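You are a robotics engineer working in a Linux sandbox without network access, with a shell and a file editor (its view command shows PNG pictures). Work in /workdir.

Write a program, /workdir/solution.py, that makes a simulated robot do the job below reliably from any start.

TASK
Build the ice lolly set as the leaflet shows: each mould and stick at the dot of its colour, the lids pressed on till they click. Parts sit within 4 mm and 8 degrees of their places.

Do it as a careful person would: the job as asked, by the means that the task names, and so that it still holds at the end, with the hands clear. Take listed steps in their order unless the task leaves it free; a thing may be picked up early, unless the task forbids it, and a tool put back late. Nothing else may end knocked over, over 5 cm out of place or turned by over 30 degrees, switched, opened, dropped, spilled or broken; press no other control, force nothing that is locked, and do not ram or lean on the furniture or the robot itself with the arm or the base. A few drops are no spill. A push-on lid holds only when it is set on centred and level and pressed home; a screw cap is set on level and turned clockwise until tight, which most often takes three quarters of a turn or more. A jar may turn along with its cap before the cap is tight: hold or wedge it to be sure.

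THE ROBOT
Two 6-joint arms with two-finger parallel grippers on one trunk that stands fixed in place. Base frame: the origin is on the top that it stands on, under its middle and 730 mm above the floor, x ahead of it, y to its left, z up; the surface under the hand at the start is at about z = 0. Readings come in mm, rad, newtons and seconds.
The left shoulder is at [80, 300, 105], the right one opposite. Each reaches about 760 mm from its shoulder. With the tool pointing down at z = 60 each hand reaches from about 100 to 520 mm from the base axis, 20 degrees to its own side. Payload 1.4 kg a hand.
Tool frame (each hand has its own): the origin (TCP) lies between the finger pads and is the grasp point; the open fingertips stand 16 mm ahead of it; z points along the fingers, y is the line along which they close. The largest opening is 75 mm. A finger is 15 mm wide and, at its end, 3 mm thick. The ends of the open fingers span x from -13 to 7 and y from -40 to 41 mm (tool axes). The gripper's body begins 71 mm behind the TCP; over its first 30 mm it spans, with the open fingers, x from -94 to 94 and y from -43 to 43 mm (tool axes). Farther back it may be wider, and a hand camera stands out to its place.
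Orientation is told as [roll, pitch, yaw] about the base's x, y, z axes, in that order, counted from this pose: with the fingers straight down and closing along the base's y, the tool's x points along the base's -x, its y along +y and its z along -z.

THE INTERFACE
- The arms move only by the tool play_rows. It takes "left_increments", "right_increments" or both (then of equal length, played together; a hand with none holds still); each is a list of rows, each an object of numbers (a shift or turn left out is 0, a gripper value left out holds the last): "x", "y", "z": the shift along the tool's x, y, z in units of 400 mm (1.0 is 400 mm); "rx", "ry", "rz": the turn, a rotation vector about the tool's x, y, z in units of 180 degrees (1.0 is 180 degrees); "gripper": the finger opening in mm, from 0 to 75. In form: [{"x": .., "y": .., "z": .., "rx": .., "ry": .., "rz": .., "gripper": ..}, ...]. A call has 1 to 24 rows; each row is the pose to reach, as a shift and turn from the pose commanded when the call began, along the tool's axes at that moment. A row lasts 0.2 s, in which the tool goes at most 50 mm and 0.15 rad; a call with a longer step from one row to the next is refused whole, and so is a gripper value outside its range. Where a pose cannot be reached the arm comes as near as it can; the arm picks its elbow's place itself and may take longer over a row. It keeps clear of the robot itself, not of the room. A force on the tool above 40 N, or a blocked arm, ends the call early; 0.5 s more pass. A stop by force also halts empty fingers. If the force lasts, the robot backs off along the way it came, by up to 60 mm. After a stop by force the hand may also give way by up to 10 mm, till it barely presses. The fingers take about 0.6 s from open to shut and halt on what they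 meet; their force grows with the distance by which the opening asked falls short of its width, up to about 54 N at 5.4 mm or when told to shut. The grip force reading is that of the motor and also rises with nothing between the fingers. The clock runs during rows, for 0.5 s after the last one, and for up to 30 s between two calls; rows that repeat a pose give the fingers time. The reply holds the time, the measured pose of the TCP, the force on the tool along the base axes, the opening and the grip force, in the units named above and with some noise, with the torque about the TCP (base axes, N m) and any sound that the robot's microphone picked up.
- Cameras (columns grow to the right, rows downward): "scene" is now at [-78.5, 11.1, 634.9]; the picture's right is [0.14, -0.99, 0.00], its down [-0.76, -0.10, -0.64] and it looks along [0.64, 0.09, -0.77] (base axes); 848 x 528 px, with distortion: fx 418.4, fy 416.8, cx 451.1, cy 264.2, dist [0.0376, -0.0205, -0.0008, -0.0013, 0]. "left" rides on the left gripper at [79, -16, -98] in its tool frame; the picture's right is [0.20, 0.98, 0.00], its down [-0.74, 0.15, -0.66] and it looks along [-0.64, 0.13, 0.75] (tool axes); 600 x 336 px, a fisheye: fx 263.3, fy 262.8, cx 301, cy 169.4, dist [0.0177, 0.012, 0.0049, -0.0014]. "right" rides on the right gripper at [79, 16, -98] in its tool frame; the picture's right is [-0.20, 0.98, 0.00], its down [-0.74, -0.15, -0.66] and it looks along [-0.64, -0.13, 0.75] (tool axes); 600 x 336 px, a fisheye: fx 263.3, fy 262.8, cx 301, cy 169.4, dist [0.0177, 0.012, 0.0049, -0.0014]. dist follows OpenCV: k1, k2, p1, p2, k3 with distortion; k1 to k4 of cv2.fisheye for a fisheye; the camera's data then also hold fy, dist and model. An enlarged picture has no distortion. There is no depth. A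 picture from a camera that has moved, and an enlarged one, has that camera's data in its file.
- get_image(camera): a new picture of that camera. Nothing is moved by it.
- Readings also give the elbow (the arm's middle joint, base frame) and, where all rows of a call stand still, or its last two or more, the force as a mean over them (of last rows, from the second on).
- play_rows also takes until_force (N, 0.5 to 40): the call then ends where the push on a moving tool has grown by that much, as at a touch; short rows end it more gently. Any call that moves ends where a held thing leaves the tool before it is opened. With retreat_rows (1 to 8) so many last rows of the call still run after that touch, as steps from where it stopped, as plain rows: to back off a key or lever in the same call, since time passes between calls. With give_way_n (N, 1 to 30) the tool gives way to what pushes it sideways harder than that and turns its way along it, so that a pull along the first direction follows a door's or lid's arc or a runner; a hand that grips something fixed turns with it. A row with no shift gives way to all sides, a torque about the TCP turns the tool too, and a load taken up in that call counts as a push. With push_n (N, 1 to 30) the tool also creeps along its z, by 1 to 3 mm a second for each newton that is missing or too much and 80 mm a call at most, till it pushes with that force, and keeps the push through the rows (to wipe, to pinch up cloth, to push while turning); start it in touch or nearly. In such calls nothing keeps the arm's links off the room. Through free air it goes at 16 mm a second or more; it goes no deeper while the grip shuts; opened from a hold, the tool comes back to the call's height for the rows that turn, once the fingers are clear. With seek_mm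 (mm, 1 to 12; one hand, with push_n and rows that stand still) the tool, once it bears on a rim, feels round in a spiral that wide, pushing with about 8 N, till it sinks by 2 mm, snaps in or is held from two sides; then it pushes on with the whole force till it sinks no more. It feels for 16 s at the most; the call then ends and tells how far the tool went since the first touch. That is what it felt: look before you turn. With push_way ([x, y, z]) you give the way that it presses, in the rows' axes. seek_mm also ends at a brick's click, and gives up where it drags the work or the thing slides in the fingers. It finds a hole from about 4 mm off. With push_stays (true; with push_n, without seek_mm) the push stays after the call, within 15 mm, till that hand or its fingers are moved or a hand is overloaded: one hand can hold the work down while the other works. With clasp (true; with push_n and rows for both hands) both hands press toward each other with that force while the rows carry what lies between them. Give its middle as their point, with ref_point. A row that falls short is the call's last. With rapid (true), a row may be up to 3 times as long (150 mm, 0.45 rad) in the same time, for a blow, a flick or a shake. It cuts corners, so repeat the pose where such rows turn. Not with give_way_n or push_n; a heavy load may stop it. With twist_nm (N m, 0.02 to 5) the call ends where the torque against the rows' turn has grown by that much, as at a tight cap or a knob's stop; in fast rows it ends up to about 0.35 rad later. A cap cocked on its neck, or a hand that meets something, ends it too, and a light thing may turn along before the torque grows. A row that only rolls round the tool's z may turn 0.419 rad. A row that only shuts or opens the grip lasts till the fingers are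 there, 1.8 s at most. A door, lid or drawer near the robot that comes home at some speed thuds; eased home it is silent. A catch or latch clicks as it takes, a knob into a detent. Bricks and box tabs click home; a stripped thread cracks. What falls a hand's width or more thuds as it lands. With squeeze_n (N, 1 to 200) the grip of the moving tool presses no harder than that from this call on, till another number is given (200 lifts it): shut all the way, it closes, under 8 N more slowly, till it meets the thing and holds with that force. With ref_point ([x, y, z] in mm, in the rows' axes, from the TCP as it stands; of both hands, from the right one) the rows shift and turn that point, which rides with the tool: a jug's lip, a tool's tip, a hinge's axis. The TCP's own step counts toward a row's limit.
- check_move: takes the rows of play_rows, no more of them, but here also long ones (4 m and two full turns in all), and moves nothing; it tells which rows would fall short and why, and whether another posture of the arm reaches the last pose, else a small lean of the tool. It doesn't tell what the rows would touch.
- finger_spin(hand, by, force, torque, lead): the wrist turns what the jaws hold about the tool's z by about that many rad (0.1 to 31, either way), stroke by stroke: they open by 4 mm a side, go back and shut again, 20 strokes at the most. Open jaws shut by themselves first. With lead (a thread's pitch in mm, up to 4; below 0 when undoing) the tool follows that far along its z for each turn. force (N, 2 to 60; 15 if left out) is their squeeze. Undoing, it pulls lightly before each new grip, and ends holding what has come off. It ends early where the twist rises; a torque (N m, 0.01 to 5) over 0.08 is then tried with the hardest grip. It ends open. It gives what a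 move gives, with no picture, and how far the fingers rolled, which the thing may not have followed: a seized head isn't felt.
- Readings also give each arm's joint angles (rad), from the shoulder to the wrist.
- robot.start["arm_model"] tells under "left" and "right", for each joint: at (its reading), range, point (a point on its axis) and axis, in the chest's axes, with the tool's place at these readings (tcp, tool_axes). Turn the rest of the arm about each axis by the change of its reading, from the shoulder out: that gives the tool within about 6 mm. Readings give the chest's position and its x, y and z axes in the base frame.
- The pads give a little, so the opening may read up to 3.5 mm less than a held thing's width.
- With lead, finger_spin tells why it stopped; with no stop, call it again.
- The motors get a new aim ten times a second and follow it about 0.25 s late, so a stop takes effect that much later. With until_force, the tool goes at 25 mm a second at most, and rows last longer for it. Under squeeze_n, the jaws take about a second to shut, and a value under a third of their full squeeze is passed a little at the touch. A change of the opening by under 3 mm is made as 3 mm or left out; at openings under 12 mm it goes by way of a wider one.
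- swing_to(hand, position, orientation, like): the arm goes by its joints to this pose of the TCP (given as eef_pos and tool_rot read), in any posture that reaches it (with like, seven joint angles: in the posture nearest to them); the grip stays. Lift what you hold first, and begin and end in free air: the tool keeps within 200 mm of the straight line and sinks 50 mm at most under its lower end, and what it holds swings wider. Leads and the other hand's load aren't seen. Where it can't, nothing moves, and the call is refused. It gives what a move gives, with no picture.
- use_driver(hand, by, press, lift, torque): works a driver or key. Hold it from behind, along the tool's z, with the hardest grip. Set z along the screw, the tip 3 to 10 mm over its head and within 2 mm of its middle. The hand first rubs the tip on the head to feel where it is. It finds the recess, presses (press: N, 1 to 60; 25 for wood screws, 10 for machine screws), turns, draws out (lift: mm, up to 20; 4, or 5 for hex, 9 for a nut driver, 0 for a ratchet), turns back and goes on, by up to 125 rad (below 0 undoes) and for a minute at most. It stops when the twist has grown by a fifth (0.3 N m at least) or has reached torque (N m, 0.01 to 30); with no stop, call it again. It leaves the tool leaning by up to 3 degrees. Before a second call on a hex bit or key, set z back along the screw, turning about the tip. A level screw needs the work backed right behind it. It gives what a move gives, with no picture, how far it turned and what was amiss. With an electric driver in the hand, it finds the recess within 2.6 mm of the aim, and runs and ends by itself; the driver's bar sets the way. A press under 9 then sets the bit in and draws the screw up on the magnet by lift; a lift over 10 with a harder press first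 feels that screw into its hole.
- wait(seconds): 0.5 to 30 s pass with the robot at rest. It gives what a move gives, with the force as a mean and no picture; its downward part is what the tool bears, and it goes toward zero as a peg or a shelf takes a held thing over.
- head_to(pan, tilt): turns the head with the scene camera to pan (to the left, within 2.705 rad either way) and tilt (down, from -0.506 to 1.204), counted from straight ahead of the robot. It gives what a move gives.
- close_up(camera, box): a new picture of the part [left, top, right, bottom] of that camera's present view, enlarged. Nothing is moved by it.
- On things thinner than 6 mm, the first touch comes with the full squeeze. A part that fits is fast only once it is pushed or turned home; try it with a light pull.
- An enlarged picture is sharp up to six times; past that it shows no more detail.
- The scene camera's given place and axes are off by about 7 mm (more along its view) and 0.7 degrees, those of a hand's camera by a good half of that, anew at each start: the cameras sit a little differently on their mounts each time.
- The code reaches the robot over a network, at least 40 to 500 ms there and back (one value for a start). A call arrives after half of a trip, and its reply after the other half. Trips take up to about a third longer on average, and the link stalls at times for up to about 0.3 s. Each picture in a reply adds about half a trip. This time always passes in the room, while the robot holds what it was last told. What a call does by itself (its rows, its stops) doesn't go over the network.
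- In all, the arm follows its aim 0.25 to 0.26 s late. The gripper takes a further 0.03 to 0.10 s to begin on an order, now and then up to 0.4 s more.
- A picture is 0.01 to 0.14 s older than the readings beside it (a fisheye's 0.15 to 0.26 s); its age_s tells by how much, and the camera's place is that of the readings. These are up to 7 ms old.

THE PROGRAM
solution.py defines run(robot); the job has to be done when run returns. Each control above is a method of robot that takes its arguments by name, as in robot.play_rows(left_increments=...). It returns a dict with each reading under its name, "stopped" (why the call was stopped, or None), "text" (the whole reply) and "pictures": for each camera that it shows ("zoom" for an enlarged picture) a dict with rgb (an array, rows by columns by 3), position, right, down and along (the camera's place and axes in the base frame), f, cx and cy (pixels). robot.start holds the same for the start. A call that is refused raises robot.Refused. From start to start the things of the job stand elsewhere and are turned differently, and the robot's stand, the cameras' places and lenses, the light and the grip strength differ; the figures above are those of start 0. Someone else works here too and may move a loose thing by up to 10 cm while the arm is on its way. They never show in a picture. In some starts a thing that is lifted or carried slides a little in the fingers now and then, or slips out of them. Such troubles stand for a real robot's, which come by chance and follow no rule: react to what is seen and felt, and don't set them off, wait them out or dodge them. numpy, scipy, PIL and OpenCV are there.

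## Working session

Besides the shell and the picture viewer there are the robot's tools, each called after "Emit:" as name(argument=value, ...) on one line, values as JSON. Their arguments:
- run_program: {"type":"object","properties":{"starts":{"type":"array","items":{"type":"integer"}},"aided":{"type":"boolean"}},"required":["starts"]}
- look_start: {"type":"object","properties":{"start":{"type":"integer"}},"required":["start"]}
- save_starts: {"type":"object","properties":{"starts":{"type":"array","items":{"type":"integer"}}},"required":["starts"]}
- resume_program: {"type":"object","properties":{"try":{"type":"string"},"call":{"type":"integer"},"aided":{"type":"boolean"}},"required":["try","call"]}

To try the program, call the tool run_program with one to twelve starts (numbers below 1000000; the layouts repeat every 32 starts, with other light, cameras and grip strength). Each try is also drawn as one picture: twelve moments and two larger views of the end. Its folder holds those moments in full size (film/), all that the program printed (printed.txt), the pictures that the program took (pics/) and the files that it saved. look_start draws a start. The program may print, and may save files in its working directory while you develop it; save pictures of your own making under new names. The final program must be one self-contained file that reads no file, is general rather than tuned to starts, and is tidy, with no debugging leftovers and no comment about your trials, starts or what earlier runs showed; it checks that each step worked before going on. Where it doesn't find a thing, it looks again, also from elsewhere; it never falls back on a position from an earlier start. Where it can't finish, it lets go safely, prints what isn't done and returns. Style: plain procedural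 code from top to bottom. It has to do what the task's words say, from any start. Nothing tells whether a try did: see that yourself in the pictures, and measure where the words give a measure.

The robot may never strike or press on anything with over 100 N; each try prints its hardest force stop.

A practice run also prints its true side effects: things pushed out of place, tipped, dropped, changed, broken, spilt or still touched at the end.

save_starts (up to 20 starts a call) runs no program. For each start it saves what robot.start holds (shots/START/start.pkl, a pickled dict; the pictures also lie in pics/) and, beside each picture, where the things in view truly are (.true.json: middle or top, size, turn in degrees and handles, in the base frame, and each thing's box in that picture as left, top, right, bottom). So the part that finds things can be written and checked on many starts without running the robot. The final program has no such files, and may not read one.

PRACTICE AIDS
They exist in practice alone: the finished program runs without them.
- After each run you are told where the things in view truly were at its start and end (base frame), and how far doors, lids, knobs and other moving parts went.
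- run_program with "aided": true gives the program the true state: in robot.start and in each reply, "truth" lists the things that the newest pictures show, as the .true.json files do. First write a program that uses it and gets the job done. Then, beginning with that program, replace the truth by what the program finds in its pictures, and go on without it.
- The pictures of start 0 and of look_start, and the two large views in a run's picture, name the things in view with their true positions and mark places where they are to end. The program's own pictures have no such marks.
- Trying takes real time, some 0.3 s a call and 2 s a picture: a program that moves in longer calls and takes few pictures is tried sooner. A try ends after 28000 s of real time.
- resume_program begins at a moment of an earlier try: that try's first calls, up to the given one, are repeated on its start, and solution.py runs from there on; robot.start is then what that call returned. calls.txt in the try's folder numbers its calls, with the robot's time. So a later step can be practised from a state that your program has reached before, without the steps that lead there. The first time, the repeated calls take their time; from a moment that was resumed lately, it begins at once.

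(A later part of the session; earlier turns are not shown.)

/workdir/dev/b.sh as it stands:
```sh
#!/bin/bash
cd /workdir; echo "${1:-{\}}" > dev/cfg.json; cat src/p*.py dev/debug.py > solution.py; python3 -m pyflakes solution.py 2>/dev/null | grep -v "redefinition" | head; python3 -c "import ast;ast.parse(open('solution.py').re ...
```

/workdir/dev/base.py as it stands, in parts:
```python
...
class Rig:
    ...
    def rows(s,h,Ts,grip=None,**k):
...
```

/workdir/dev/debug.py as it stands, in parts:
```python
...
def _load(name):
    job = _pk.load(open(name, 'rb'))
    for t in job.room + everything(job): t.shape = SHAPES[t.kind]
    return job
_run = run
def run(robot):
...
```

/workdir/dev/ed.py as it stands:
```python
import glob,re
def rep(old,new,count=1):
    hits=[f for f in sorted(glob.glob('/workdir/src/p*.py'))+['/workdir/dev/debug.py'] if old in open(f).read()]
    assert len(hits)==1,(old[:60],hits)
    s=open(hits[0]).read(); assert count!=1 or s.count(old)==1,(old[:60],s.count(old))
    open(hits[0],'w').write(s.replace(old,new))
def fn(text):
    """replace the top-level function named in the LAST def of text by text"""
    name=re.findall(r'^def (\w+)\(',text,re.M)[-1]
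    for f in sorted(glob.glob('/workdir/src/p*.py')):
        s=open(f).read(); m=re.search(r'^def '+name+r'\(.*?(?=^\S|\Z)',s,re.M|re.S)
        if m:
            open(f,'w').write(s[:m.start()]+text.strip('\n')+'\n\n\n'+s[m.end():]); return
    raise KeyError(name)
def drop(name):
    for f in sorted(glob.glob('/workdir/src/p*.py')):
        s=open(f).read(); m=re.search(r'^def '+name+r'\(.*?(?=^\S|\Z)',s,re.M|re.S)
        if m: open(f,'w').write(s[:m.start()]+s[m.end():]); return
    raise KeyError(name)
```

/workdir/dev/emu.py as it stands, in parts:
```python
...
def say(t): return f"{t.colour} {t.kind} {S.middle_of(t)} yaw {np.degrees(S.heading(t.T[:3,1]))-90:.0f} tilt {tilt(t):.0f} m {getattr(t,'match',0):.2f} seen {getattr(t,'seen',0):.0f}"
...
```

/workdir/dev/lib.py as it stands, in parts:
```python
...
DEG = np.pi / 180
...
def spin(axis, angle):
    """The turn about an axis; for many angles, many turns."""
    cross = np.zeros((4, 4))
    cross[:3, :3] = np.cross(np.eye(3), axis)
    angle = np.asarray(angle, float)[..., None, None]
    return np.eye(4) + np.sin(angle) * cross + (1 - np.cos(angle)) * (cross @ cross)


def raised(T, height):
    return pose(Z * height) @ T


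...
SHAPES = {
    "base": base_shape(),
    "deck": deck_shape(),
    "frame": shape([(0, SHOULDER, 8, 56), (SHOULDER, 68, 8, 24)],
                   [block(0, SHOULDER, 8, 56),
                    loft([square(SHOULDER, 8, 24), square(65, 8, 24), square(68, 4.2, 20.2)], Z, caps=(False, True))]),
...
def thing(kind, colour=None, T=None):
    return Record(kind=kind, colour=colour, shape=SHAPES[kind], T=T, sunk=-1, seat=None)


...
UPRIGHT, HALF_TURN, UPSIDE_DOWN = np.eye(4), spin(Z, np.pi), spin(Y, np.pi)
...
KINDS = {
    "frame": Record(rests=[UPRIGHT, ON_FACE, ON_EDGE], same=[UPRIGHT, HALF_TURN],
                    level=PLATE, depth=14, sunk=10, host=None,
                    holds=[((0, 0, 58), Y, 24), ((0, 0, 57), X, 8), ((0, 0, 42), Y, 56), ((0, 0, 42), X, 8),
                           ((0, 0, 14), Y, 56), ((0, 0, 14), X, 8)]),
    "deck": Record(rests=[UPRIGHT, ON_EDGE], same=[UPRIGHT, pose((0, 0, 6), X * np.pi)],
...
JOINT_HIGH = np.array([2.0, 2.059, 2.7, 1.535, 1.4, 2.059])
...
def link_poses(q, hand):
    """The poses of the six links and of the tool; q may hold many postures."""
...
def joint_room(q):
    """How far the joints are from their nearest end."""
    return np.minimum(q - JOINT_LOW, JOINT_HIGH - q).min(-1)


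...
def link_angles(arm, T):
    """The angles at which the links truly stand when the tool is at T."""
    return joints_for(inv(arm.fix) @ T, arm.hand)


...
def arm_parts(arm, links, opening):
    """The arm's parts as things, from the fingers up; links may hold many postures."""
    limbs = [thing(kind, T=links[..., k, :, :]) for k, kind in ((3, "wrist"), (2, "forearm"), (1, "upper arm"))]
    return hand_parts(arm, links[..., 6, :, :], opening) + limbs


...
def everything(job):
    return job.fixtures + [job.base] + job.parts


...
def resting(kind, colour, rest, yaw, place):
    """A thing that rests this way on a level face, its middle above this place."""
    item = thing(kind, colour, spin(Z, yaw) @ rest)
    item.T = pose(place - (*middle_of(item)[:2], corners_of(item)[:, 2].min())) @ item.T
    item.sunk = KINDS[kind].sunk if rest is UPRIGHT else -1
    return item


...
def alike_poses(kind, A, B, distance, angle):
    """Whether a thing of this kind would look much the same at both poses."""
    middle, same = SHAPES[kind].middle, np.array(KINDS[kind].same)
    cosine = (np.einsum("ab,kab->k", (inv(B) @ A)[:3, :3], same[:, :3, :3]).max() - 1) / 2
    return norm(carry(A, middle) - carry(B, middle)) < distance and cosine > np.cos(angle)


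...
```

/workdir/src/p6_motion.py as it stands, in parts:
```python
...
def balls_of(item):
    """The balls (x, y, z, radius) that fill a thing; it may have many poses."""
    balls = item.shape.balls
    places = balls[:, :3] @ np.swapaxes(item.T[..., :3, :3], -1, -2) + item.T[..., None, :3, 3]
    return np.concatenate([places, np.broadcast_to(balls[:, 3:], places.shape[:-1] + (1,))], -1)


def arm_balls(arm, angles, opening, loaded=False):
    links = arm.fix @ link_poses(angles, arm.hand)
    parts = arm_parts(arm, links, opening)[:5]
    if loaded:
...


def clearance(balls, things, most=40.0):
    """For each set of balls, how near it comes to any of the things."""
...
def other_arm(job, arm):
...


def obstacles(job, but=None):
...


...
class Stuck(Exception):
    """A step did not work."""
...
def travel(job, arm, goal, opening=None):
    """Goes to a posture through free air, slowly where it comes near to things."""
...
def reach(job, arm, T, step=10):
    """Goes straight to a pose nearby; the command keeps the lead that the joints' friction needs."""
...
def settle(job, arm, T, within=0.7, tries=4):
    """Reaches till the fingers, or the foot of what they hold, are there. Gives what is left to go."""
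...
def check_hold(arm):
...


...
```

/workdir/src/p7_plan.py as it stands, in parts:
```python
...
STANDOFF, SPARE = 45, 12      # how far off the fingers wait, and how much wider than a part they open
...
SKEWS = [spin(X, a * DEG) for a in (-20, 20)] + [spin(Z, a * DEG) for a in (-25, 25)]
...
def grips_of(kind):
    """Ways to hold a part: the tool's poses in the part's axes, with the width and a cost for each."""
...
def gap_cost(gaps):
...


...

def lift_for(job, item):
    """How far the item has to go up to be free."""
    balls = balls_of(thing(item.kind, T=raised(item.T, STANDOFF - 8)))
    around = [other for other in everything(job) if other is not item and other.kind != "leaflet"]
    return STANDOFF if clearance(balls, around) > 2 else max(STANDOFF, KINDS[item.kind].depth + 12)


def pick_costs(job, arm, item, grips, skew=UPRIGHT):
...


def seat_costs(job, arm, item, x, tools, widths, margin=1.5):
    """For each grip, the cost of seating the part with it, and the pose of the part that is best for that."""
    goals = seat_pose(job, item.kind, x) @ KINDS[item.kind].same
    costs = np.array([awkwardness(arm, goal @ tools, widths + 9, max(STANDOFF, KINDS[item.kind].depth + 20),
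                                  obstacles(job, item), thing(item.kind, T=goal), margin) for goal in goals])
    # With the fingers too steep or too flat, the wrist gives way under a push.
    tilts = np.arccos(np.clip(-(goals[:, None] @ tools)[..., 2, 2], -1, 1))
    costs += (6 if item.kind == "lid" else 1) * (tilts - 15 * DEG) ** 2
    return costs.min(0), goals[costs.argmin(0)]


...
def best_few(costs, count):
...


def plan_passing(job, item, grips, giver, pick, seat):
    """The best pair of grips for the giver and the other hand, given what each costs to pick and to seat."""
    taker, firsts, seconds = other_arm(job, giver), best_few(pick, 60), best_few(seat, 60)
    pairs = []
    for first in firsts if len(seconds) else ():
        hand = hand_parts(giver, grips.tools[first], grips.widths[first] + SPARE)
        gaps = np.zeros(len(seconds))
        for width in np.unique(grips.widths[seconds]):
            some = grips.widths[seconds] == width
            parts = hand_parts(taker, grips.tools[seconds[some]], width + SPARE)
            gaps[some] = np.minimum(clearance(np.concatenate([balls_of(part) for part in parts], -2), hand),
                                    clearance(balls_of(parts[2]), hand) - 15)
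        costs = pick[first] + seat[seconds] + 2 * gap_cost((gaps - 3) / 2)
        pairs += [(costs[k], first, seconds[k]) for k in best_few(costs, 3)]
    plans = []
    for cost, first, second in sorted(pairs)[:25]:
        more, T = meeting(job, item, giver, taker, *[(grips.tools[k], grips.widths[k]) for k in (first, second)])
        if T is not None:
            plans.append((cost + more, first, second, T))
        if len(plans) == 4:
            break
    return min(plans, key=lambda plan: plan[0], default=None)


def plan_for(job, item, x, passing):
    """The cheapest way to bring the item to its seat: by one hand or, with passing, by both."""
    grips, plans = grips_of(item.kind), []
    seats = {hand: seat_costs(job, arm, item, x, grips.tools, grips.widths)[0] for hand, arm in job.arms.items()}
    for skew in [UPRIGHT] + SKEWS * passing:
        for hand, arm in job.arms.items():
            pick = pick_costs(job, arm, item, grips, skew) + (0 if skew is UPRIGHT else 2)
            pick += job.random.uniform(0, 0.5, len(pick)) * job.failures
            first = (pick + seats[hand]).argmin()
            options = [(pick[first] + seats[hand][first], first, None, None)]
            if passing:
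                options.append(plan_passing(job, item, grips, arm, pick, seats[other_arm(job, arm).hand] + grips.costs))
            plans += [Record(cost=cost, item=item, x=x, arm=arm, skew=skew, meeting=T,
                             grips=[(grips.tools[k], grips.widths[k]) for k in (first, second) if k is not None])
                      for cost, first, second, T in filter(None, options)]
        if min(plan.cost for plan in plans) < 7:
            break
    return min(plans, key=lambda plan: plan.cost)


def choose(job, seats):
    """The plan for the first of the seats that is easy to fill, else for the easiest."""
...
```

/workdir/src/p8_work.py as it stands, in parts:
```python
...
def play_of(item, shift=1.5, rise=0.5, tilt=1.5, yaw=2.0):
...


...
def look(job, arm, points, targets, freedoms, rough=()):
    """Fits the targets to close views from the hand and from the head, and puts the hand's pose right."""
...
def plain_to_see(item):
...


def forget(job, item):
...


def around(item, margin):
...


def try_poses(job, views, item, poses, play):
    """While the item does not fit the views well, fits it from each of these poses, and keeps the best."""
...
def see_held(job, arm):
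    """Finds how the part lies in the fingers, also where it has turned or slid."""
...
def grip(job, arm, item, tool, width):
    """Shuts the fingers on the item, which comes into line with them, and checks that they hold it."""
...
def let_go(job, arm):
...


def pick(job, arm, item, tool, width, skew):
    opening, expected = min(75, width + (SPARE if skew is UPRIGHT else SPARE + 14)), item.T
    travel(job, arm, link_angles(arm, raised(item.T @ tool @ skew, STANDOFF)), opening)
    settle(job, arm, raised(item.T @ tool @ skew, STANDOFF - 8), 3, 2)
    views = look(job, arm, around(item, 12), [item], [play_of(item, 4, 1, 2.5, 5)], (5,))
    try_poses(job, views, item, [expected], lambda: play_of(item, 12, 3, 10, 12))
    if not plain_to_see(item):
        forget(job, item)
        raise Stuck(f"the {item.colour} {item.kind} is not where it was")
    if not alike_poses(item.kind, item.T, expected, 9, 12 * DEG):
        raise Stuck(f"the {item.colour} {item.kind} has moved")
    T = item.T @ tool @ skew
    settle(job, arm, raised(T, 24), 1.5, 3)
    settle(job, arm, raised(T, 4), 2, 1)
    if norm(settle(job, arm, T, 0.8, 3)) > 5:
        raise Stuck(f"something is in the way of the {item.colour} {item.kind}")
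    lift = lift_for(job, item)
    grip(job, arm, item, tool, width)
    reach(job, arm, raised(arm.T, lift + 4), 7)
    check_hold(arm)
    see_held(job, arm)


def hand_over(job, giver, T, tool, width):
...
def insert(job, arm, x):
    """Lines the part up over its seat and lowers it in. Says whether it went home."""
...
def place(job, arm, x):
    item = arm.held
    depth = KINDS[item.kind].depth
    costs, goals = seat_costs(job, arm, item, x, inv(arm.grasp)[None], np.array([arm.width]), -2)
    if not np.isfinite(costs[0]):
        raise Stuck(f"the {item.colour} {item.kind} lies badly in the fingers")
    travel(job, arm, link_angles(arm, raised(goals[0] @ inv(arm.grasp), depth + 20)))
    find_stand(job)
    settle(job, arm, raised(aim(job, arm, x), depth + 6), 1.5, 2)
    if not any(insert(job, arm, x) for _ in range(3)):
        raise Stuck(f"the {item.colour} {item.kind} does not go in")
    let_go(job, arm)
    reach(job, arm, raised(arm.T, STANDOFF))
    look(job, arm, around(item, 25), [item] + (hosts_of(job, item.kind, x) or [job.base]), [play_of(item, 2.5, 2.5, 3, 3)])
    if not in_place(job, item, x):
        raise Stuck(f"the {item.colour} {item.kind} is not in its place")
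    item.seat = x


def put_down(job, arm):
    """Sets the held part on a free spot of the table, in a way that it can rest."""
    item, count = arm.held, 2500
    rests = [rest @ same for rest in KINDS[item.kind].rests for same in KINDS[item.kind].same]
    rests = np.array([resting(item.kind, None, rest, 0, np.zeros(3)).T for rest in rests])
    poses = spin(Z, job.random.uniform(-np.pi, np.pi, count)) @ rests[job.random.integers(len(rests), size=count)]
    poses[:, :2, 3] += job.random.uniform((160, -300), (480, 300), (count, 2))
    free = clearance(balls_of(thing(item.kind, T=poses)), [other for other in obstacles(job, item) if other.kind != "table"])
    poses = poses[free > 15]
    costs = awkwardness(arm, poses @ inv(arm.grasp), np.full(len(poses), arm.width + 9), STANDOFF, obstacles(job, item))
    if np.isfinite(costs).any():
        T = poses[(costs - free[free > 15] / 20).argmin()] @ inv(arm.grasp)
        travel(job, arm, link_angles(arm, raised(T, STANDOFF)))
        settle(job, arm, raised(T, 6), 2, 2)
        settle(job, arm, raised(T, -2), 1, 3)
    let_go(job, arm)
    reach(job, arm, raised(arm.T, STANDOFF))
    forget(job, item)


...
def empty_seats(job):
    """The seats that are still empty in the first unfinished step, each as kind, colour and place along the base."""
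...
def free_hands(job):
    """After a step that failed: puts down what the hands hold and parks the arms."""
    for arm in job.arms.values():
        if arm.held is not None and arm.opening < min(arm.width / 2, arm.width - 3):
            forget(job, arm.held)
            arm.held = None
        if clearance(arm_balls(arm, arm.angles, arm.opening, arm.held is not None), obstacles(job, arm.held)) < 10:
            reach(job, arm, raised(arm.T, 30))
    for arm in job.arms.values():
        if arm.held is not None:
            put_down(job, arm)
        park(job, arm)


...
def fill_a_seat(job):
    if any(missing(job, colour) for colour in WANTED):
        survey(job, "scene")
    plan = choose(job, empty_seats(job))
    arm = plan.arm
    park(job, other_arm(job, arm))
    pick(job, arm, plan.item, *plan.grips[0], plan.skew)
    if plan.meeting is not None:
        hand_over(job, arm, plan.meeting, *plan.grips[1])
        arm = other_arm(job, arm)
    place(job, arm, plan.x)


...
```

```bash
cd /workdir; grep -v "settle\|route\|fingers [0-9]" runs/020_start0/log.txt | cut -c1-230; grep -v "settle\|route\|fingers [0-9]" runs/015_start0/log.txt | grep -A24 "survey" | head -30 | cut -c1-160
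```

```text
[219 0s 1r] PLAN purple mould [210.3 482.4  37.6] yaw 75.9 tilt 0.3 m 0.70/192 x 60 left cost 2.6 skew False tilt 40 ['40.0 [-8.   0.  74.4] [ 0.6  0.  -0.8]'] 
[224 319s 6r]   look pick hand [ 3.9 -3.6 -2.7  0.  -0.1  0.2] | [-0.4  0.1  0.4  0.5  0.2  0.1] | mould 0.92/272
[235 331s 13r]   look see_held hand [ 0.2 -1.  -0.3  0.1 -0.1 -0.1] | [-1.9 -0.3  0.8 -0.3  0.7 -0.5] | mould 0.95/266
[241 340s 20r]   look aim hand [-1.1 -0.4 -1.  -0.1  0.1 -0.3] | [ 0.8 -0.2 -0.9 -0.3 -0.4 -0.3] [ 0.  -0.1  0.   0.  -0.  -0. ] [ 0.1  0.2  0.  -0.2  0.1 -0.1] | mould 0.86/313 base 0.87/324 deck 0.99/954
[244 344s 22r]   look aim hand [ 1.8  0.7 -1.2 -0.3  0.1 -0.2] | [ 0.2 -0.1 -0.3 -0.4  0.  -0.4] [ 0.1 -0.2  0.   0.  -0.   0. ] [-0.1 -0.   0.2 -0.1  0.  -0.1] | mould 0.87/283 base 0.88/334 deck 1.00/970
[261 361s 33r]   look place hand [ 1.2  0.5 -1.  -0.1  0.2  0.2] | [-2.6  1.  -0.5 -0.2  0.3  0.9] | mould 0.92/198 deck 1.00/906
[261 361s 34r] PLACED purple mould [335.3  -9.5  49.5] yaw -79.8 tilt 0.7 m 0.92/198 off [ 0.8  0.2 -0. ]
[261 361s 34r] PLAN yellow mould [397.  418.1  46.6] yaw 0.2 tilt 0.4 m 0.92/176 x 20 left cost 2.0 skew False tilt 20 ['40.0 [-5.3  0.  76.7] [ 0.3  0.  -0.9]'] 
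[265 368s 38r]   look pick hand [ 2.  -2.2 -1.2 -0.2 -0.1  0.1] | [-0.6 -0.3  0.4 -0.1  0.2  0. ] | mould 0.99/332
[272 376s 44r]   look see_held hand [ 0.2  1.  -0.3  0.1 -0.3  0.1] | [-1.  -0.5 -0.  -0.1 -0.2 -0.5] | mould 0.95/332
[277 382s 52r]   look aim hand [ 1.  -0.7 -1.  -0.2  0.1 -0.1] | [ 0.5  0.1 -0.6  0.3  0.   0.2] [-0.1 -0.4  0.   0.  -0.  -0.1] [-0.9 -0.8  0.2  0.2  0.  -0.1] | mould 0.86/259 base 0.83/619 deck 1.00/1536
[281 386s 56r]   look aim hand [ 0.1  0.2 -0.5  0.  -0.  -0.2] | [ 0.1  0.1 -0.1  0.3 -0.1  0.3] [ 0.1  0.1  0.   0.  -0.   0. ] [-0.1  0.1  0.1  0.   0.   0. ] | mould 0.91/271 base 0.75/501 deck 1.00/1497
[296 402s 68r]   look place hand [ 0.1 -0.4 -0.7 -0.2  0.  -0.3] | [-0.  -0.6 -0.8 -0.7  0.5 -0.6] | mould 0.88/216 deck 0.99/1311
[296 402s 68r] PLACED yellow mould [328.4  29.4  49.2] yaw -81.2 tilt 0.9 m 0.88/216 off [ 1.3 -0.4 -0.3]
[296 402s 68r] PLAN red mould [297.7 472.9  37.6] yaw 68.3 tilt 0.5 m 0.84/187 x -20 left cost 2.9 skew False tilt 30 ['40.0 [-6.7  0.  75.7] [ 0.5  0.  -0.9]'] 
[301 412s 74r]   look pick hand [ 3.1 -3.4 -2.1 -0.4 -0.2  0.3] | [-0.3 -0.5  0.3 -0.2 -0.  -0.2] | mould 0.97/372
[310 422s 80r]   look see_held hand [-0.4 -0.5 -0.4  0.3 -0.3  0. ] | [-0.9 -0.3  0.  -0.3 -0.1  0.2] | mould 0.93/355
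[316 432s 91r]   look aim hand [ 0.9  0.2 -1.3 -0.4  0.1 -0.1] | [ 0.4 -0.1 -0.4 -0.3 -0.2  0.1] [ 0.1 -0.7  0.   0.  -0.  -0.5] [-0.   0.   0.   0.  -0.1 -0. ] | mould 0.75/282 base 0.64/357 deck 0.98/1629
[320 436s 95r]   look aim hand [ 0.9  0.2 -0.5  0.1  0.1 -0.1] | [-0.1 -0.1  0.1 -0.2  0.1 -0.2] [ 0.1 -0.2  0.   0.  -0.  -0. ] [ 0.  0.  0. -0.  0.  0.] | mould 0.74/273 base 0.73/377 deck 0.99/1562
[335 452s 106r]   look place hand [ 0.5 -0.7 -0.8  0.2  0.1 -0.2] | [ 0.   0.2 -0.7 -0.   0.6 -0.5] | mould 0.78/242 deck 0.99/1515
[335 452s 106r] PLACED red mould [321.7  69.8  49.5] yaw -81.2 tilt 0.4 m 0.78/242 off [ 0.4 -0.5 -0. ]
[335 452s 107r] PLAN orange mould [542.  356.3  11.1] yaw -16.2 tilt 85.6 m 1.00/209 x -60 left cost 6.1 skew False tilt 24 ['36.5 [-8.7  0.  16.7] [0.9 0.  0.3]', '40.0 [ 6.7  0.  75.7] [-0.5  0.  -0.9]'] meet
[340 461s 112r]   look pick hand [ 1.3 -2.7  0.5 -0.   0.  -0.1] | [ 0.6  0.4 -0.5  0.1  0.  -0.1] | mould 0.86/362
[351 473s 120r]   look see_held hand [-2.7  1.8 -1.7 -0.1  0.1 -0.1] | [-5.   0.5  3.5 -0.6 -0.4 -0.3] | mould 0.78/271
[355 482s 127r]   look see_held hand [ 1.5  0.1 -2.4 -0.4 -0.1 -0.5] | [ 2.4 -1.3 -4.3 -0.6  1.8 -0.9] | mould 0.89/287
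[358 487s 132r]   look hand_over hand [ 0.8 -1.2  0.1 -0.4 -0.  -0.2] | [ 0.6 -0.6 -0.7  0.2  0.2 -0. ] | mould 0.90/380
[370 504s 144r]   look see_held hand [ 1.8  0.5 -1.  -0.4 -0.1 -0.1] | [-0.9  0.8 -1.   0.2  0.4  0.1] | mould 0.91/343
[375 508s 151r]   look aim hand [ 1.3 -0.6 -0.6 -0.5 -0.1 -0.2] | [ 0.6  0.2 -0.7  0.5 -0.2  0.3] [ 0.  -0.9  0.   0.   0.  -0.5] [ 0.1  0.2 -0.1  0.1 -0.   0. ] | mould 0.86/272 base 0.51/284 deck 0.96/868
[379 512s 155r]   look aim hand [-0.1  0.7 -0.9 -0.2 -0.1 -0.1] | [ 0.1 -0.  -0.   0.2 -0.1  0. ] [ 0.1 -0.2  0.   0.   0.  -0. ] [ 0.1 -0.1 -0.   0.   0.1  0.1] | mould 0.80/292 base 0.57/293 deck 0.97/827
[396 530s 169r]   look place hand [ 0.9  0.1 -0.8  0.5  0.2  0.3] | [-1.3 -0.1 -1.6 -0.1  0.9  0.4] | mould 0.79/195 deck 0.97/776
[396 530s 169r] PLACED orange mould [314.9 109.9  49.3] yaw -80.5 tilt 0.5 m 0.79/195 off [-0.3 -0.9 -0.2]
[396 530s 169r] STUCK <run_path>.Stuck: no mould can be taken hold of
[397 537s 172r] STUCK <run_path>.Stuck: no mould can be taken hold of
[397 537s 173r] STUCK <run_path>.Stuck: no mould can be taken hold of
[397 537s 174r] STUCK <run_path>.Stuck: no mould can be taken hold of
[397 537s 174r] END NoneType: None

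[19 7s 25r] survey ('scene',) missing []
[19 7s 25r]     blue deck [ 356.9 -175.9    6. ] yaw 0.5 tilt 1.3 m 0.87/1415
[19 7s 25r]     blue frame [ 382.  -270.3   34.2] yaw 0.7 tilt 0.6 m 0.94/138
[19 7s 25r]     blue frame [ 447.9 -270.1   34.3] yaw 1.1 tilt 0.9 m 0.98/141
[19 7s 25r]     purple mould [210.3 482.4  37.6] yaw 75.9 tilt 0.3 m 0.70/192
[19 7s 25r]     purple stick [240.1 348.1  49.1] yaw -181.3 tilt 1.8 m 0.88/142
[19 7s 25r]     yellow mould [404.3 424.4  37.6] yaw 0.2 tilt 0.4 m 0.92/176
[19 7s 25r]     yellow stick [349.4 348.3  49.1] yaw -181.7 tilt 2.2 m 0.95/124
[19 7s 25r]     red mould [297.7 472.9  37.6] yaw 68.3 tilt 0.5 m 0.84/187
[19 7s 25r]     red stick [458.9 348.6  49.1] yaw -2.0 tilt 2.8 m 0.91/149
[19 7s 25r]     orange mould [542.  356.3  11.1] yaw -16.2 tilt 85.6 m 1.00/209
[19 7s 25r]     orange stick [294.9 348.3  49.1] yaw -182.5 tilt 1.8 m 0.90/147
[19 7s 25r]     green mould [382.1 516.2  37.7] yaw 45.6 tilt 0.8 m 1.00/203
[19 7s 25r]     green stick [402.5 348.4  49.1] yaw -1.7 tilt 0.8 m 0.94/149
[19 7s 25r]     pink filler [ 397.  -364.2   32. ] yaw 0.1 tilt 0.2 m 0.85/212
[19 7s 25r]     white lid [239.7 269.1   7.5] yaw 0.1 tilt 0.2 m 1.00/160
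[19 7s 25r]     white lid [294.6 269.3   7.5] yaw 0.1 tilt 0.1 m 1.00/155
[19 7s 25r]     white lid [349.4 269.5   7.5] yaw 0.2 tilt 0.1 m 1.00/149
[19 7s 25r]     white lid [404.1 269.7   7.5] yaw 0.2 tilt 0.2 m 1.00/146
[19 7s 25r]     white lid [461.  250.6   7.5] yaw 62.9 tilt 0.1 m 1.00/139
[20 23s 25r]     fingers (15,) 14.5 0.1
[24 28s 29r]   cal left 1 m 0.96 pred [ 6.3  5.7  2.9  2.3 -0.9  0.9] after [ 0.  -0.  -0.   0.1 -0.   0. ]
[27 34s 33r]   cal left 2 m 0.84 pred [-1.   2.9  2.4  0.7  0.3  0.2] after [-0.1 -0.1  0.2  0.1  0.2  0.1]
[30 39s 36r]   cal left 3 m 0.90 pred [-2.7  2.1  0.1 -0.1  1.1  0.3] after [-0.4 -0.2  0.4  0.1  0.3  0.1]
[33 46s 39r]   cal left 4 m 0.89 pred [-1.1 -1.1  1.2  0.1  0.  -0.2] after [-0.6 -0.2  0.6  0.   0.2 -0.2]
--
[108 184s 113r] survey ('scene',) missing []
[108 184s 113r]     blue frame [445.9 -57.3  34.1] yaw 20.9 tilt 0.3 m 1.00/130
[108 184s 113r] PLAN blue frame [445.9 -57.3  34.1] yaw 20.9 tilt 0.3 m 1.00/130 x -132 left cost 1.2 skew False tilt 30 [(np.int64(8), array([ 0. ,  4.7, 61.2]
[112 192s 117r]   look pick hand [ 1.2 -0.7  0.5 -0.  -0.   0. ] | [ 0.8 -0.2 -1.  -0.1 -0.  -0.2] | frame 0.89/255
```

```bash
cd /workdir/dev; cat >> emu.py <<'EOF'
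def load_job(run,n):
    job=pickle.load(open(glob.glob(f'/workdir/runs/{run}*/job_{n}.pkl')[0],'rb'))
    for t in job.room+S.everything(job): t.shape=S.SHAPES[t.kind]
    return job
def why_not(job,item,hand,skew=S.UPRIGHT,top=12):
    arm=job.arms[hand]; g=S.grips_of(item.kind); tools=item.T@g.tools@skew
    ang=S.link_angles(arm,tools); room=S.joint_room(ang-arm.zero); rows=[]
    ok=np.flatnonzero((room>0.04)&(tools[:,2,2]<=0))
    obs=S.obstacles(job,item)
    for k in ok:
        parts=S.arm_parts(arm,arm.fix@S.link_poses(ang[k],hand),g.widths[k]+S.SPARE)[:5]
        G=np.array([[S.clearance(S.balls_of(p),[o]) for o in obs]+[4*S.clearance(S.balls_of(p),[item])-2] for p in parts])
        i,j=np.unravel_index(G.argmin(),G.shape)
        rows.append((G.min(),f"{parts[i].kind} vs {(obs+[item])[j].colour} {(obs+[item])[j].kind}",g.widths[k],g.tools[k][:3,3],np.round(tools[k][:3,2],2),np.round(ang[k],2),G.min(1)))
    rows.sort(key=lambda r:-r[0])
    print(len(ok),'reachable')
    for r in rows[:top]: print(f'{r[0]:.1f}',*r[1:])
EOF
cat > t13.py <<'EOF'
from emu import *
job=load_job('020',396)
for r in job.room: print(r.kind,r.T[:3,3],r.T[:3,0])
item=[t for t in job.parts if t.colour=='green' and t.kind=='mould'][0]; print(say(item))
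for sk in [S.UPRIGHT]+S.SKEWS: why_not(job,item,'left',sk,6)
EOF
python3 t13.py
```

```text
table [0. 0. 0.] [1. 0. 0.]
trunk [0. 0. 0.] [1. 0. 0.]
wall [ 712.4 -119.4    0. ] [1. 0. 0.]
wall [376.3 546.4   0. ] [0. 1. 0.]
wall [ 528.8 -769.9    0. ] [-0. -1.  0.]
green mould [382.1 516.2  37.7] yaw 46 tilt 1 m 1.00 seen 203
257 reachable
8.3 ('palm', 1) vs None wall 22.0 [ 0.  -3.3 55.7] [-0.3  0.4 -0.9] [ 0.3  0.8  1.2  1.4  0.5 -1. ] [ 9.3 22.   8.3 40.  40. ]
7.1 ('palm', 1) vs None wall 22.0 [ 0.  -1.3 74.2] [-0.3  0.4 -0.9] [ 0.3  0.8  1.2  1.5  0.5 -1. ] [ 8.  22.   7.1 40.  40. ]
6.9 ('palm', 1) vs None wall 22.0 [ 0.  -1.3 52.2] [-0.3  0.4 -0.9] [ 0.3  0.8  1.2  1.4  0.5 -1. ] [ 7.9 22.   6.9 40.  40. ]
5.6 ('palm', 1) vs None wall 22.0 [ 0.   0.7 70.7] [-0.3  0.4 -0.9] [ 0.3  0.8  1.2  1.4  0.5 -1. ] [ 6.6 22.   5.6 40.  40. ]
5.5 ('palm', 1) vs None wall 22.0 [ 0.   0.7 48.7] [-0.3  0.4 -0.9] [ 0.3  0.8  1.2  1.4  0.5 -1. ] [ 6.4 19.4  5.5 40.  40. ]
3.0 ('finger', -1) vs None stick tray 19.0 [ 0.  -3.3 31.7] [-0.3  0.4 -0.9] [ 0.3  0.8  1.3  1.3  0.5 -1. ] [10.2  3.   8.2 40.  40. ]
204 reachable
-0.9 ('palm', 1) vs None stick tray 40.0 [-2.7  0.  67.3] [ 0.3  0.8 -0.5] [ 0.3  0.1  2.4 -0.1  0.7  0.3] [ 5.3  2.3 -0.9 40.  40. ]
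-2.0 ('finger', -1) vs green mould 22.0 [ 0.   1.2 70.6] [ 0.   0.5 -0.9] [ 0.3  0.4  1.7  0.8  0.5 -1.2] [ 6.6 -2.  12.  40.  40. ]
-2.0 ('finger', -1) vs green mould 22.0 [ 0.  -0.2 74.3] [ 0.   0.5 -0.9] [ 0.3  0.4  1.7  0.9  0.5 -1.2] [ 7.6 -2.  12.9 40.  40. ]
-2.0 ('finger', -1) vs green mould 22.0 [ 0.  -1.3 74.2] [-0.1  0.6 -0.8] [ 0.2  0.5  1.7  0.9  0.6 -1.1] [ 7.9 -2.  29.3 40.  40. ]
-2.0 ('finger', -1) vs green mould 22.0 [ 0.  -2.3 73.9] [-0.2  0.7 -0.7] [ 0.2  0.6  1.6  1.   0.8 -1.1] [ 8.2 -2.  21.9 25.3 40. ]
-2.0 ('finger', -1) vs green mould 22.0 [ 0.  -1.5 78.1] [ 0.   0.5 -0.9] [ 0.3  0.4  1.7  0.9  0.5 -1.2] [ 8.6 -2.  13.9 40.  40. ]
186 reachable
-2.0 ('finger', 1) vs green mould 22.0 [ 0.  -8.9 72.9] [-0.3  0.8 -0.6] [0.3 0.5 1.6 1.1 0.9 1.9] [-2.  11.6 20.2 40.  40. ]
-2.0 ('finger', 1) vs green mould 22.0 [ 0.  -2.8 67.8] [-0.3  0.8 -0.6] [0.3 0.4 1.6 1.1 0.9 1.9] [-2.   5.4 19.  40.  40. ]
-2.0 ('finger', 1) vs green mould 22.0 [ 0.  -5.9 70.3] [-0.3  0.8 -0.6] [0.3 0.5 1.6 1.1 0.9 1.9] [-2.   7.3 21.2 40.  40. ]
-2.0 ('finger', 1) vs green mould 22.0 [ 0.  -8.  74.4] [-0.2  0.7 -0.7] [0.3 0.3 1.7 1.  0.8 1.9] [-2.  -1.6  8.2 40.  40. ]
-3.4 ('finger', -1) vs None wall 22.0 [ 0.  -5.4 71.3] [-0.2  0.7 -0.7] [0.3 0.3 1.7 1.  0.8 1.9] [-2.  -3.4  6.3 40.  40. ]
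-5.2 ('finger', -1) vs None wall 22.0 [ 0.  -2.8 68.2] [-0.2  0.7 -0.7] [0.4 0.3 1.7 1.  0.8 1.8] [-2.  -5.2  4.5 40.  40. ]
217 reachable
-4.7 ('finger', -1) vs green mould 22.0 [ 0.  -1.3 52.2] [-0.3  0.4 -0.9] [ 0.3  0.8  1.1  1.4  0.5 -0.6] [ 6.1 -4.7 14.5 40.  40. ]
-4.7 ('finger', -1) vs green mould 22.0 [ 0.  -1.5 78.1] [-0.2  0.2 -0.9] [ 0.4  0.7  1.1  1.4  0.3 -0.7] [ 1.5 -4.7  6.1 22.2 38.6]
-4.7 ('finger', -1) vs green mould 22.0 [ 0.  -1.5 56.1] [-0.2  0.2 -0.9] [ 0.4  0.8  1.2  1.4  0.3 -0.7] [ 1.3 -4.7  6.  22.  38.3]
-4.7 ('finger', -1) vs green mould 22.0 [ 0.  -3.3 55.7] [-0.3  0.4 -0.9] [ 0.3  0.8  1.1  1.5  0.5 -0.6] [ 6.1 -4.7 15.9 40.  40. ]
-5.6 ('finger', -1) vs green mould 22.0 [ 0.  -0.2 52.3] [-0.2  0.2 -0.9] [ 0.4  0.7  1.2  1.3  0.3 -0.7] [ 0.4 -5.6  5.  20.9 37.3]
-5.6 ('finger', -1) vs green mould 22.0 [ 0.  -0.2 74.3] [-0.2  0.2 -0.9] [ 0.4  0.7  1.1  1.4  0.3 -0.7] [ 0.5 -5.6  5.1 21.  37.6]
241 reachable
2.7 ('finger', -1) vs green mould 40.0 [-9.7  0.  71.3] [ 0.6  0.6 -0.5] [ 0.4 -0.1  2.5 -0.3  0.3 -0.2] [ 5.   2.7  9.3 40.  40. ]
2.7 ('finger', -1) vs green mould 40.0 [-8.9  0.  72.9] [ 0.5  0.6 -0.6] [ 0.4 -0.   2.3  0.   0.3 -0.2] [ 3.9  2.7 26.  40.  40. ]
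2.5 ('finger', 1) vs None wall 40.0 [-6.2  0.  69.3] [ 0.6  0.6 -0.5] [ 0.4 -0.1  2.5 -0.3  0.3 -0.2] [ 2.5  2.7  7.3 40.  40. ]
1.7 ('finger', 1) vs None wall 40.0 [-5.9  0.  70.3] [ 0.5  0.6 -0.6] [ 0.4 -0.   2.3  0.   0.3 -0.2] [ 1.7  2.7 23.8 40.  40. ]
-0.0 ('finger', 1) vs None wall 40.0 [-2.7  0.  67.3] [ 0.6  0.6 -0.5] [ 0.4 -0.   2.5 -0.3  0.3 -0.2] [-0.   2.7  4.5 40.  40. ]
-0.5 ('finger', 1) vs None wall 40.0 [-2.8  0.  67.8] [ 0.5  0.6 -0.6] [ 0.5 -0.   2.3 -0.   0.3 -0.2] [-0.5  2.7 21.6 40.  40. ]
```

```bash
cd /workdir/dev; cat > /tmp/e.py <<'EOF'
from ed import *
fn('''
def above(arm, T, height, straight=0):
    """The tool this far over T. Higher than straight, it leans outward as far as the wrist needs."""
    T = raised(T, height)
    for _ in range(4 if height > straight else 0):
        q = link_angles(arm, T) - arm.zero
        lean = 0.7 * np.clip(q[..., 3] - JOINT_HIGH[3] + 0.1, 0, 0.1)
        T[..., :3, :3] = (spin(Z, q[..., 0]) @ spin(Y, -lean) @ spin(Z, -q[..., 0]) @ T)[..., :3, :3]
    return T


def awkwardness(arm, tools, openings, depth, things, item=None, margin=0):
    """For each pose, how tight it is for the joints and among things to come down to it, the last depth mm straight."""
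    ways = link_angles(arm, np.stack([above(arm, tools, height, depth) for height in (0, 14, 30, max(STANDOFF, depth))], 1))
    room = joint_room(ways - arm.zero).min(1)
    costs = np.where(room > 0.04 + 0.01 * margin, 0.08 / np.maximum(room, 0.04) + 0.3 * ways[:, 0, 4] ** 2, np.inf)
    costs[tools[:, 2, 2] > 0] = np.inf
    for opening in np.unique(openings):
        for heights in ([0], [1, 2, 3]):
            some = np.flatnonzero(np.isfinite(costs) & (openings == opening))
            balls = arm_balls(arm, ways[some][:, heights], opening)
            gaps = clearance(balls, things, 25).min(1, initial=25)
            if item is not None:
                gaps = np.minimum(gaps, 4 * clearance(balls, [item], 9).min(1, initial=9) - 2)
            costs[some] += gap_cost(gaps - margin) / len(heights)
    return costs
''')
fn('''
def lift_for(job, item):
    """How far the item has to go straight up to be free."""
    others = [other for other in everything(job) if other is not item and other.kind != "leaflet"]
    free = [height for height in (8, 18, 42) if clearance(balls_of(thing(item.kind, T=raised(item.T, height))), others) > 2]
    return min(free, default=KINDS[item.kind].depth + 12)
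''')
rep("widths + 9, max(STANDOFF, KINDS[item.kind].depth + 20),","widths + 9, KINDS[item.kind].depth + 20,")
rep("np.full(len(poses), arm.width + 9), STANDOFF, obstacles","np.full(len(poses), arm.width + 9), 8, obstacles")
fn('''
def pick(job, arm, item, tool, width, skew):
    opening, expected = min(75, width + (SPARE if skew is UPRIGHT else SPARE + 14)), item.T
    travel(job, arm, link_angles(arm, above(arm, item.T @ tool @ skew, STANDOFF)), opening)
    settle(job, arm, above(arm, item.T @ tool @ skew, STANDOFF - 8), 3, 2)
    views = look(job, arm, around(item, 12), [item], [play_of(item, 4, 1, 2.5, 5)], (5,))
    try_poses(job, views, item, [expected], lambda: play_of(item, 12, 3, 10, 12))
    if not plain_to_see(item):
        forget(job, item)
        raise Stuck(f"the {item.colour} {item.kind} is not where it was")
    if not alike_poses(item.kind, item.T, expected, 9, 12 * DEG):
        raise Stuck(f"the {item.colour} {item.kind} has moved")
    T = item.T @ tool @ skew
    settle(job, arm, above(arm, T, 24), 1.5, 3)
    settle(job, arm, raised(T, 4), 2, 1)
    if norm(settle(job, arm, T, 0.8, 3)) > 5:
        raise Stuck(f"something is in the way of the {item.colour} {item.kind}")
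    lift = lift_for(job, item) + 4
    grip(job, arm, item, tool, width)
    reach(job, arm, above(arm, arm.T, max(lift, STANDOFF), lift), 7)
    check_hold(arm)
    see_held(job, arm)
''')
rep('''        travel(job, arm, link_angles(arm, raised(T, STANDOFF)))''','''        travel(job, arm, link_angles(arm, above(arm, T, STANDOFF)))''')
rep('''    reach(job, arm, raised(arm.T, STANDOFF))
    forget''','''    reach(job, arm, above(arm, arm.T, STANDOFF))
    forget''')
rep('''    reach(job, arm, raised(arm.T, STANDOFF))
    look''','''    reach(job, arm, above(arm, arm.T, STANDOFF))
    look''')
rep("reach(job, arm, raised(arm.T, 30))","reach(job, arm, above(arm, arm.T, 30))")
EOF
python3 - <<'EOF'
import sys; sys.path.insert(0,'/workdir/dev'); exec(open('/tmp/e.py').read())
EOF
cat > t13.py <<'EOF'
from emu import *
job=load_job('020',396)
t=time.time(); p=S.choose(job,S.empty_seats(job)); print(p.cost,p.arm.hand,p.skew is S.UPRIGHT,p.meeting is not None,[(w,g[:3,3],g[:3,2]) for g,w in p.grips],time.time()-t)
EOF
python3 t13.py; ./b.sh '{"keep":1,"resume":"/workdir/runs/020_start0/job_396.pkl","seats":3,"text":0}'; tail -3 /workdir/runs/020_start0/calls.txt | cut -c1-200
```

```text
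{"keep":1,"resume":"/workdir/runs/020_start0/job_396.pkl","seats":3,"text":0}
395 530.5 s close_up
396 530.9 s close_up
397 536.8 s play_rowsTraceback (most recent call last):
  File "/workdir/dev/t13.py", line 3, in <module>
    t=time.time(); p=S.choose(job,S.empty_seats(job)); print(p.cost,p.arm.hand,p.skew is S.UPRIGHT,p.meeting is not None,[(w,g[:3,3],g[:3,2]) for g,w in p.grips],time.time()-t)
                     ~~~~~~~~^^^^^^^^^^^^^^^^^^^^^^^^
  File "/workdir/dev/lib.py", line 1372, in choose
    raise Stuck(f"no {seats[0][0]} can be taken hold of")
lib.Stuck: no mould can be taken hold of
```

```bash
cd /workdir/dev; cat > t13.py <<'EOF'
from emu import *
job=load_job('020',396)
item=[t for t in job.parts if t.colour=='green' and t.kind=='mould'][0]; print(say(item), S.lift_for(job,item))
g=S.grips_of('mould'); arm=job.arms['left']
pc=S.pick_costs(job,arm,item,g); sc={h:S.seat_costs(job,a,item,-100,g.tools,g.widths)[0] for h,a in job.arms.items()}
print(np.isfinite(pc).sum(), [np.isfinite(v).sum() for v in sc.values()])
for k in np.argsort(pc)[:8]: print(pc[k],sc['left'][k],g.widths[k],g.tools[k][:3,3],g.tools[k][:3,2])
tools=item.T@g.tools; ang=S.link_angles(arm,tools)
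for k in np.flatnonzero((g.widths==22)&(S.joint_room(ang-arm.zero)>.04)&(tools[:,2,2]<-.8)):
    row=[]
    for h in (0,14,30,45):
        a=S.link_angles(arm,S.above(arm,tools[k],h,8)); row.append((round(float(S.joint_room(a-arm.zero)),2),round(float(S.clearance(S.arm_balls(arm,a,34),S.obstacles(job,item))),1),round(float(S.clearance(S.arm_balls(arm,a,34),[item])),1)))
    if row[0][1]>0: print(g.tools[k][:3,3],row)
EOF
python3 t13.py
```

```text
green mould [382.1 516.2  37.7] yaw 46 tilt 1 m 1.00 seen 203 8
6 [np.int64(24), np.int64(4)]
1.8515444313568374 inf 22.0 [ 0.  -3.3 55.7] [ 0.   0.5 -0.9]
1.9314355677685162 inf 22.0 [ 0.  -1.3 52.2] [ 0.   0.5 -0.9]
2.0844676280673777 inf 22.0 [ 0.   0.7 48.7] [ 0.   0.5 -0.9]
2.244568436619548 inf 22.0 [ 0.   0.7 70.7] [ 0.   0.5 -0.9]
2.5529836399913615 inf 22.0 [ 0.  -1.3 74.2] [ 0.   0.5 -0.9]
2.7931791700363586 inf 19.0 [ 0.  -3.3 31.7] [ 0.   0.5 -0.9]
inf inf 19.0 [ 0.   3.3 31.7] [ 0.  -0.5 -0.9]
inf inf 19.0 [ 0.   4.9 30.9] [ 0.  -0.6 -0.8]
[ 0.   0.7 70.7] [(0.07, 5.6, 6.0), (0.1, 6.4, 5.0), (0.1, 6.3, 9.6), (0.1, 6.2, 22.8)]
[ 0.  -1.3 74.2] [(0.05, 7.1, 6.0), (0.1, 7.8, 4.8), (0.1, 7.7, 12.4), (0.1, 7.6, 25.9)]
[ 0.   0.7 48.7] [(0.14, 5.5, 6.0), (0.1, 5.7, 5.8), (0.1, 6.3, 5.0), (0.1, 6.2, 5.0)]
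[ 0.  -1.3 52.2] [(0.13, 6.9, 6.0), (0.1, 7.6, 5.6), (0.1, 7.7, 4.8), (0.1, 7.6, 6.8)]
[ 0.  -3.3 55.7] [(0.11, 8.3, 6.0), (0.1, 9.2, 5.4), (0.1, 9.1, 4.7), (0.1, 9.0, 9.3)]
```

```bash
cd /workdir/dev; cat > /tmp/e.py <<'EOF'
from ed import *
fn('''
def plan_for(job, item, x, passing):
    """The cheapest way to bring the item to its seat: by one hand or, with passing, by both or by way of the table."""
    grips, plans = grips_of(item.kind), []
    seats = {hand: seat_costs(job, arm, item, x, grips.tools, grips.widths)[0] for hand, arm in job.arms.items()}
    for skew in [UPRIGHT] + SKEWS * passing:
        for hand, arm in job.arms.items():
            pick = pick_costs(job, arm, item, grips, skew) + (0 if skew is UPRIGHT else 2)
            pick += job.random.uniform(0, 0.5, len(pick)) * job.failures
            first = (pick + seats[hand]).argmin()
            options = [(pick[first] + seats[hand][first], first, None, None, x)]
            if passing:
                options.append((pick.min() + 6.5 + 3 * item.shifts, pick.argmin(), None, None, None))
                options.append((*plan_passing(job, item, grips, arm, pick, seats[other_arm(job, arm).hand] + grips.costs), x))
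            plans += [Record(cost=cost, item=item, x=goal, arm=arm, skew=skew, meeting=T,
                             grips=[(grips.tools[k], grips.widths[k]) for k in (first, second) if k is not None])
                      for cost, first, second, T, goal in options]
        if min(plan.cost for plan in plans) < 9:
            break
    return min(plans, key=lambda plan: plan.cost)
''')
rep("return min(plans, key=lambda plan: plan[0], default=None)","return min(plans, key=lambda plan: plan[0], default=(np.inf, None, None, None))")
rep("T=T, sunk=-1, seat=None)","T=T, sunk=-1, seat=None, shifts=0)")
fn('''
def free_spot(job, arm):
    """A pose in which the held part can rest on the table, and from which it is easy to bring to its seat; or None."""
    item, count = arm.held, 2500
    rests = [rest @ same for rest in KINDS[item.kind].rests for same in KINDS[item.kind].same]
    rests = np.array([resting(item.kind, None, rest, 0, np.zeros(3)).T for rest in rests])
    poses = spin(Z, job.random.uniform(-np.pi, np.pi, count)) @ rests[job.random.integers(len(rests), size=count)]
    poses[:, :2, 3] += job.random.uniform((150, -300), (480, 300), (count, 2))
    things = obstacles(job, item)
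    free = clearance(balls_of(thing(item.kind, T=poses)), [other for other in things if other.kind != "table"], 60)
    poses, free = poses[free > 15], free[free > 15]
    costs = awkwardness(arm, poses @ inv(arm.grasp), np.full(len(poses), arm.width + 9), 8, things) - free / 30
    x = next(x for kind, colour, x in empty_seats(job) if colour == item.colour)
    trials, held_at = [], item.T
    for k in best_few(costs + (poses[:, 2, 2] < 0.9), 12):
        item.T = poses[k]
        trials.append((costs[k] + min(plan_for(job, item, x, False).cost, 7), poses[k]))
    item.T = held_at
    return min(trials, key=lambda trial: trial[0])[1] if trials else None


def put_down(job, arm):
    """Sets the held part on a free spot of the table."""
    item, T = arm.held, free_spot(job, arm)
    if T is not None:
        travel(job, arm, link_angles(arm, above(arm, T @ inv(arm.grasp), STANDOFF)))
        see_held(job, arm)
        settle(job, arm, raised(T @ inv(arm.grasp), 6), 1.5, 3)
        settle(job, arm, raised(T @ inv(arm.grasp), -2), 1, 3)
    let_go(job, arm)
    reach(job, arm, above(arm, arm.T, STANDOFF))
    item.shifts += 1
    look(job, arm, around(item, 25), [item], [play_of(item, 4, 2, 4, 4)], (5,))
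    if not plain_to_see(item):
        forget(job, item)
''')
rep('''    place(job, arm, plan.x)
''','''    if plan.x is None:
        put_down(job, arm)
    else:
        place(job, arm, plan.x)
''')
rep("""    for t in job.room + everything(job): t.shape = SHAPES[t.kind]
    return job
_run""","""    for t in job.room + everything(job): t.shape = SHAPES[t.kind]; t.__dict__.setdefault('shifts', 0)
    return job
_run""")
EOF
python3 - <<'EOF'
import sys; sys.path.insert(0,'/workdir/dev'); exec(open('/tmp/e.py').read())
EOF
./b.sh '{"keep":1,"resume":"/workdir/runs/020_start0/job_396.pkl","seats":4,"text":0}'
```

```text
{"keep":1,"resume":"/workdir/runs/020_start0/job_396.pkl","seats":4,"text":0}
```

Emit:
resume_program(try="020_start0", call=396)

```text
start 0: the program ran to its end; ended at 711 s after 114 calls; force stops 0; side effects: none; picture: runs/021_start0/film.png
truly, at the start (base frame, mm): lolly stand base middle [322.0, 51.0, 13.0], turned -81.0 degrees; end frame middle [370.0, -266.0, 43.0], turned 0.0 degrees; end frame middle [435.0, -266.0, 43.0], turned 0.0 degrees; mould deck middle [340.0, -170.0, 24.0], turned 0.0 degrees; lolly mould middle [379.0, 516.0, 38.0], turned 46.0 degrees; lolly stick middle [393.0, 344.0, 58.0], turned 0.0 degrees; lolly mould middle [540.0, 356.0, 11.0], turned 164.0 degrees; lolly stick middle [287.0, 344.0, 58.0], turned 0.0 degrees; lolly mould middle [295.0, 473.0, 38.0], turned -112.0 degrees; lolly stick middle [449.0, 344.0, 58.0], turned 0.0 degrees; lolly mould middle [394.0, 418.0, 47.0], turned 0.0 degrees; lolly stick middle [341.0, 344.0, 58.0], turned 0.0 degrees; lolly mould middle [208.0, 483.0, 38.0], turned -105.0 degrees; lolly stick middle [233.0, 344.0, 58.0], turned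 0.0 degrees; lolly filler middle [392.0, -364.0, 32.0], turned -83.0 degrees; drip lid middle [286.0, 266.0, 17.0], turned 0.0 degrees
truly, at the end (base frame, mm): lolly stand base middle [322.0, 51.0, 13.0], turned -81.0 degrees; end frame middle [342.0, -79.0, 46.0], turned 99.0 degrees; end frame middle [301.0, 182.0, 46.0], turned 99.0 degrees; mould deck middle [321.0, 51.0, 65.0], turned -81.0 degrees; lolly mould middle [152.0, -69.0, 38.0], turned -110.0 degrees; lolly stick middle [393.0, 344.0, 58.0], turned 0.0 degrees; lolly mould middle [312.0, 111.0, 50.0], turned 100.0 degrees; lolly stick middle [286.0, 344.0, 58.0], turned 0.0 degrees; lolly mould middle [318.0, 71.0, 50.0], turned 99.0 degrees; lolly stick middle [448.0, 344.0, 58.0], turned 0.0 degrees; lolly mould middle [324.0, 31.0, 50.0], turned -81.0 degrees; lolly stick middle [340.0, 344.0, 58.0], turned 0.0 degrees; lolly mould middle [331.0, -8.0, 50.0], turned 99.0 degrees; lolly stick middle [232.0, 344.0, 58.0], turned 0.0 degrees; lolly filler middle [392.0, -364.0, 32.0], turned -83.0 degrees; drip lid middle [286.0, 266.0, 17.0], turned 0.0 degrees
Trying again: the base is not to be seen
Trying again: the base is not to be seen
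Trying again: the base is not to be seen
seated 7 calls 510 real 273
```

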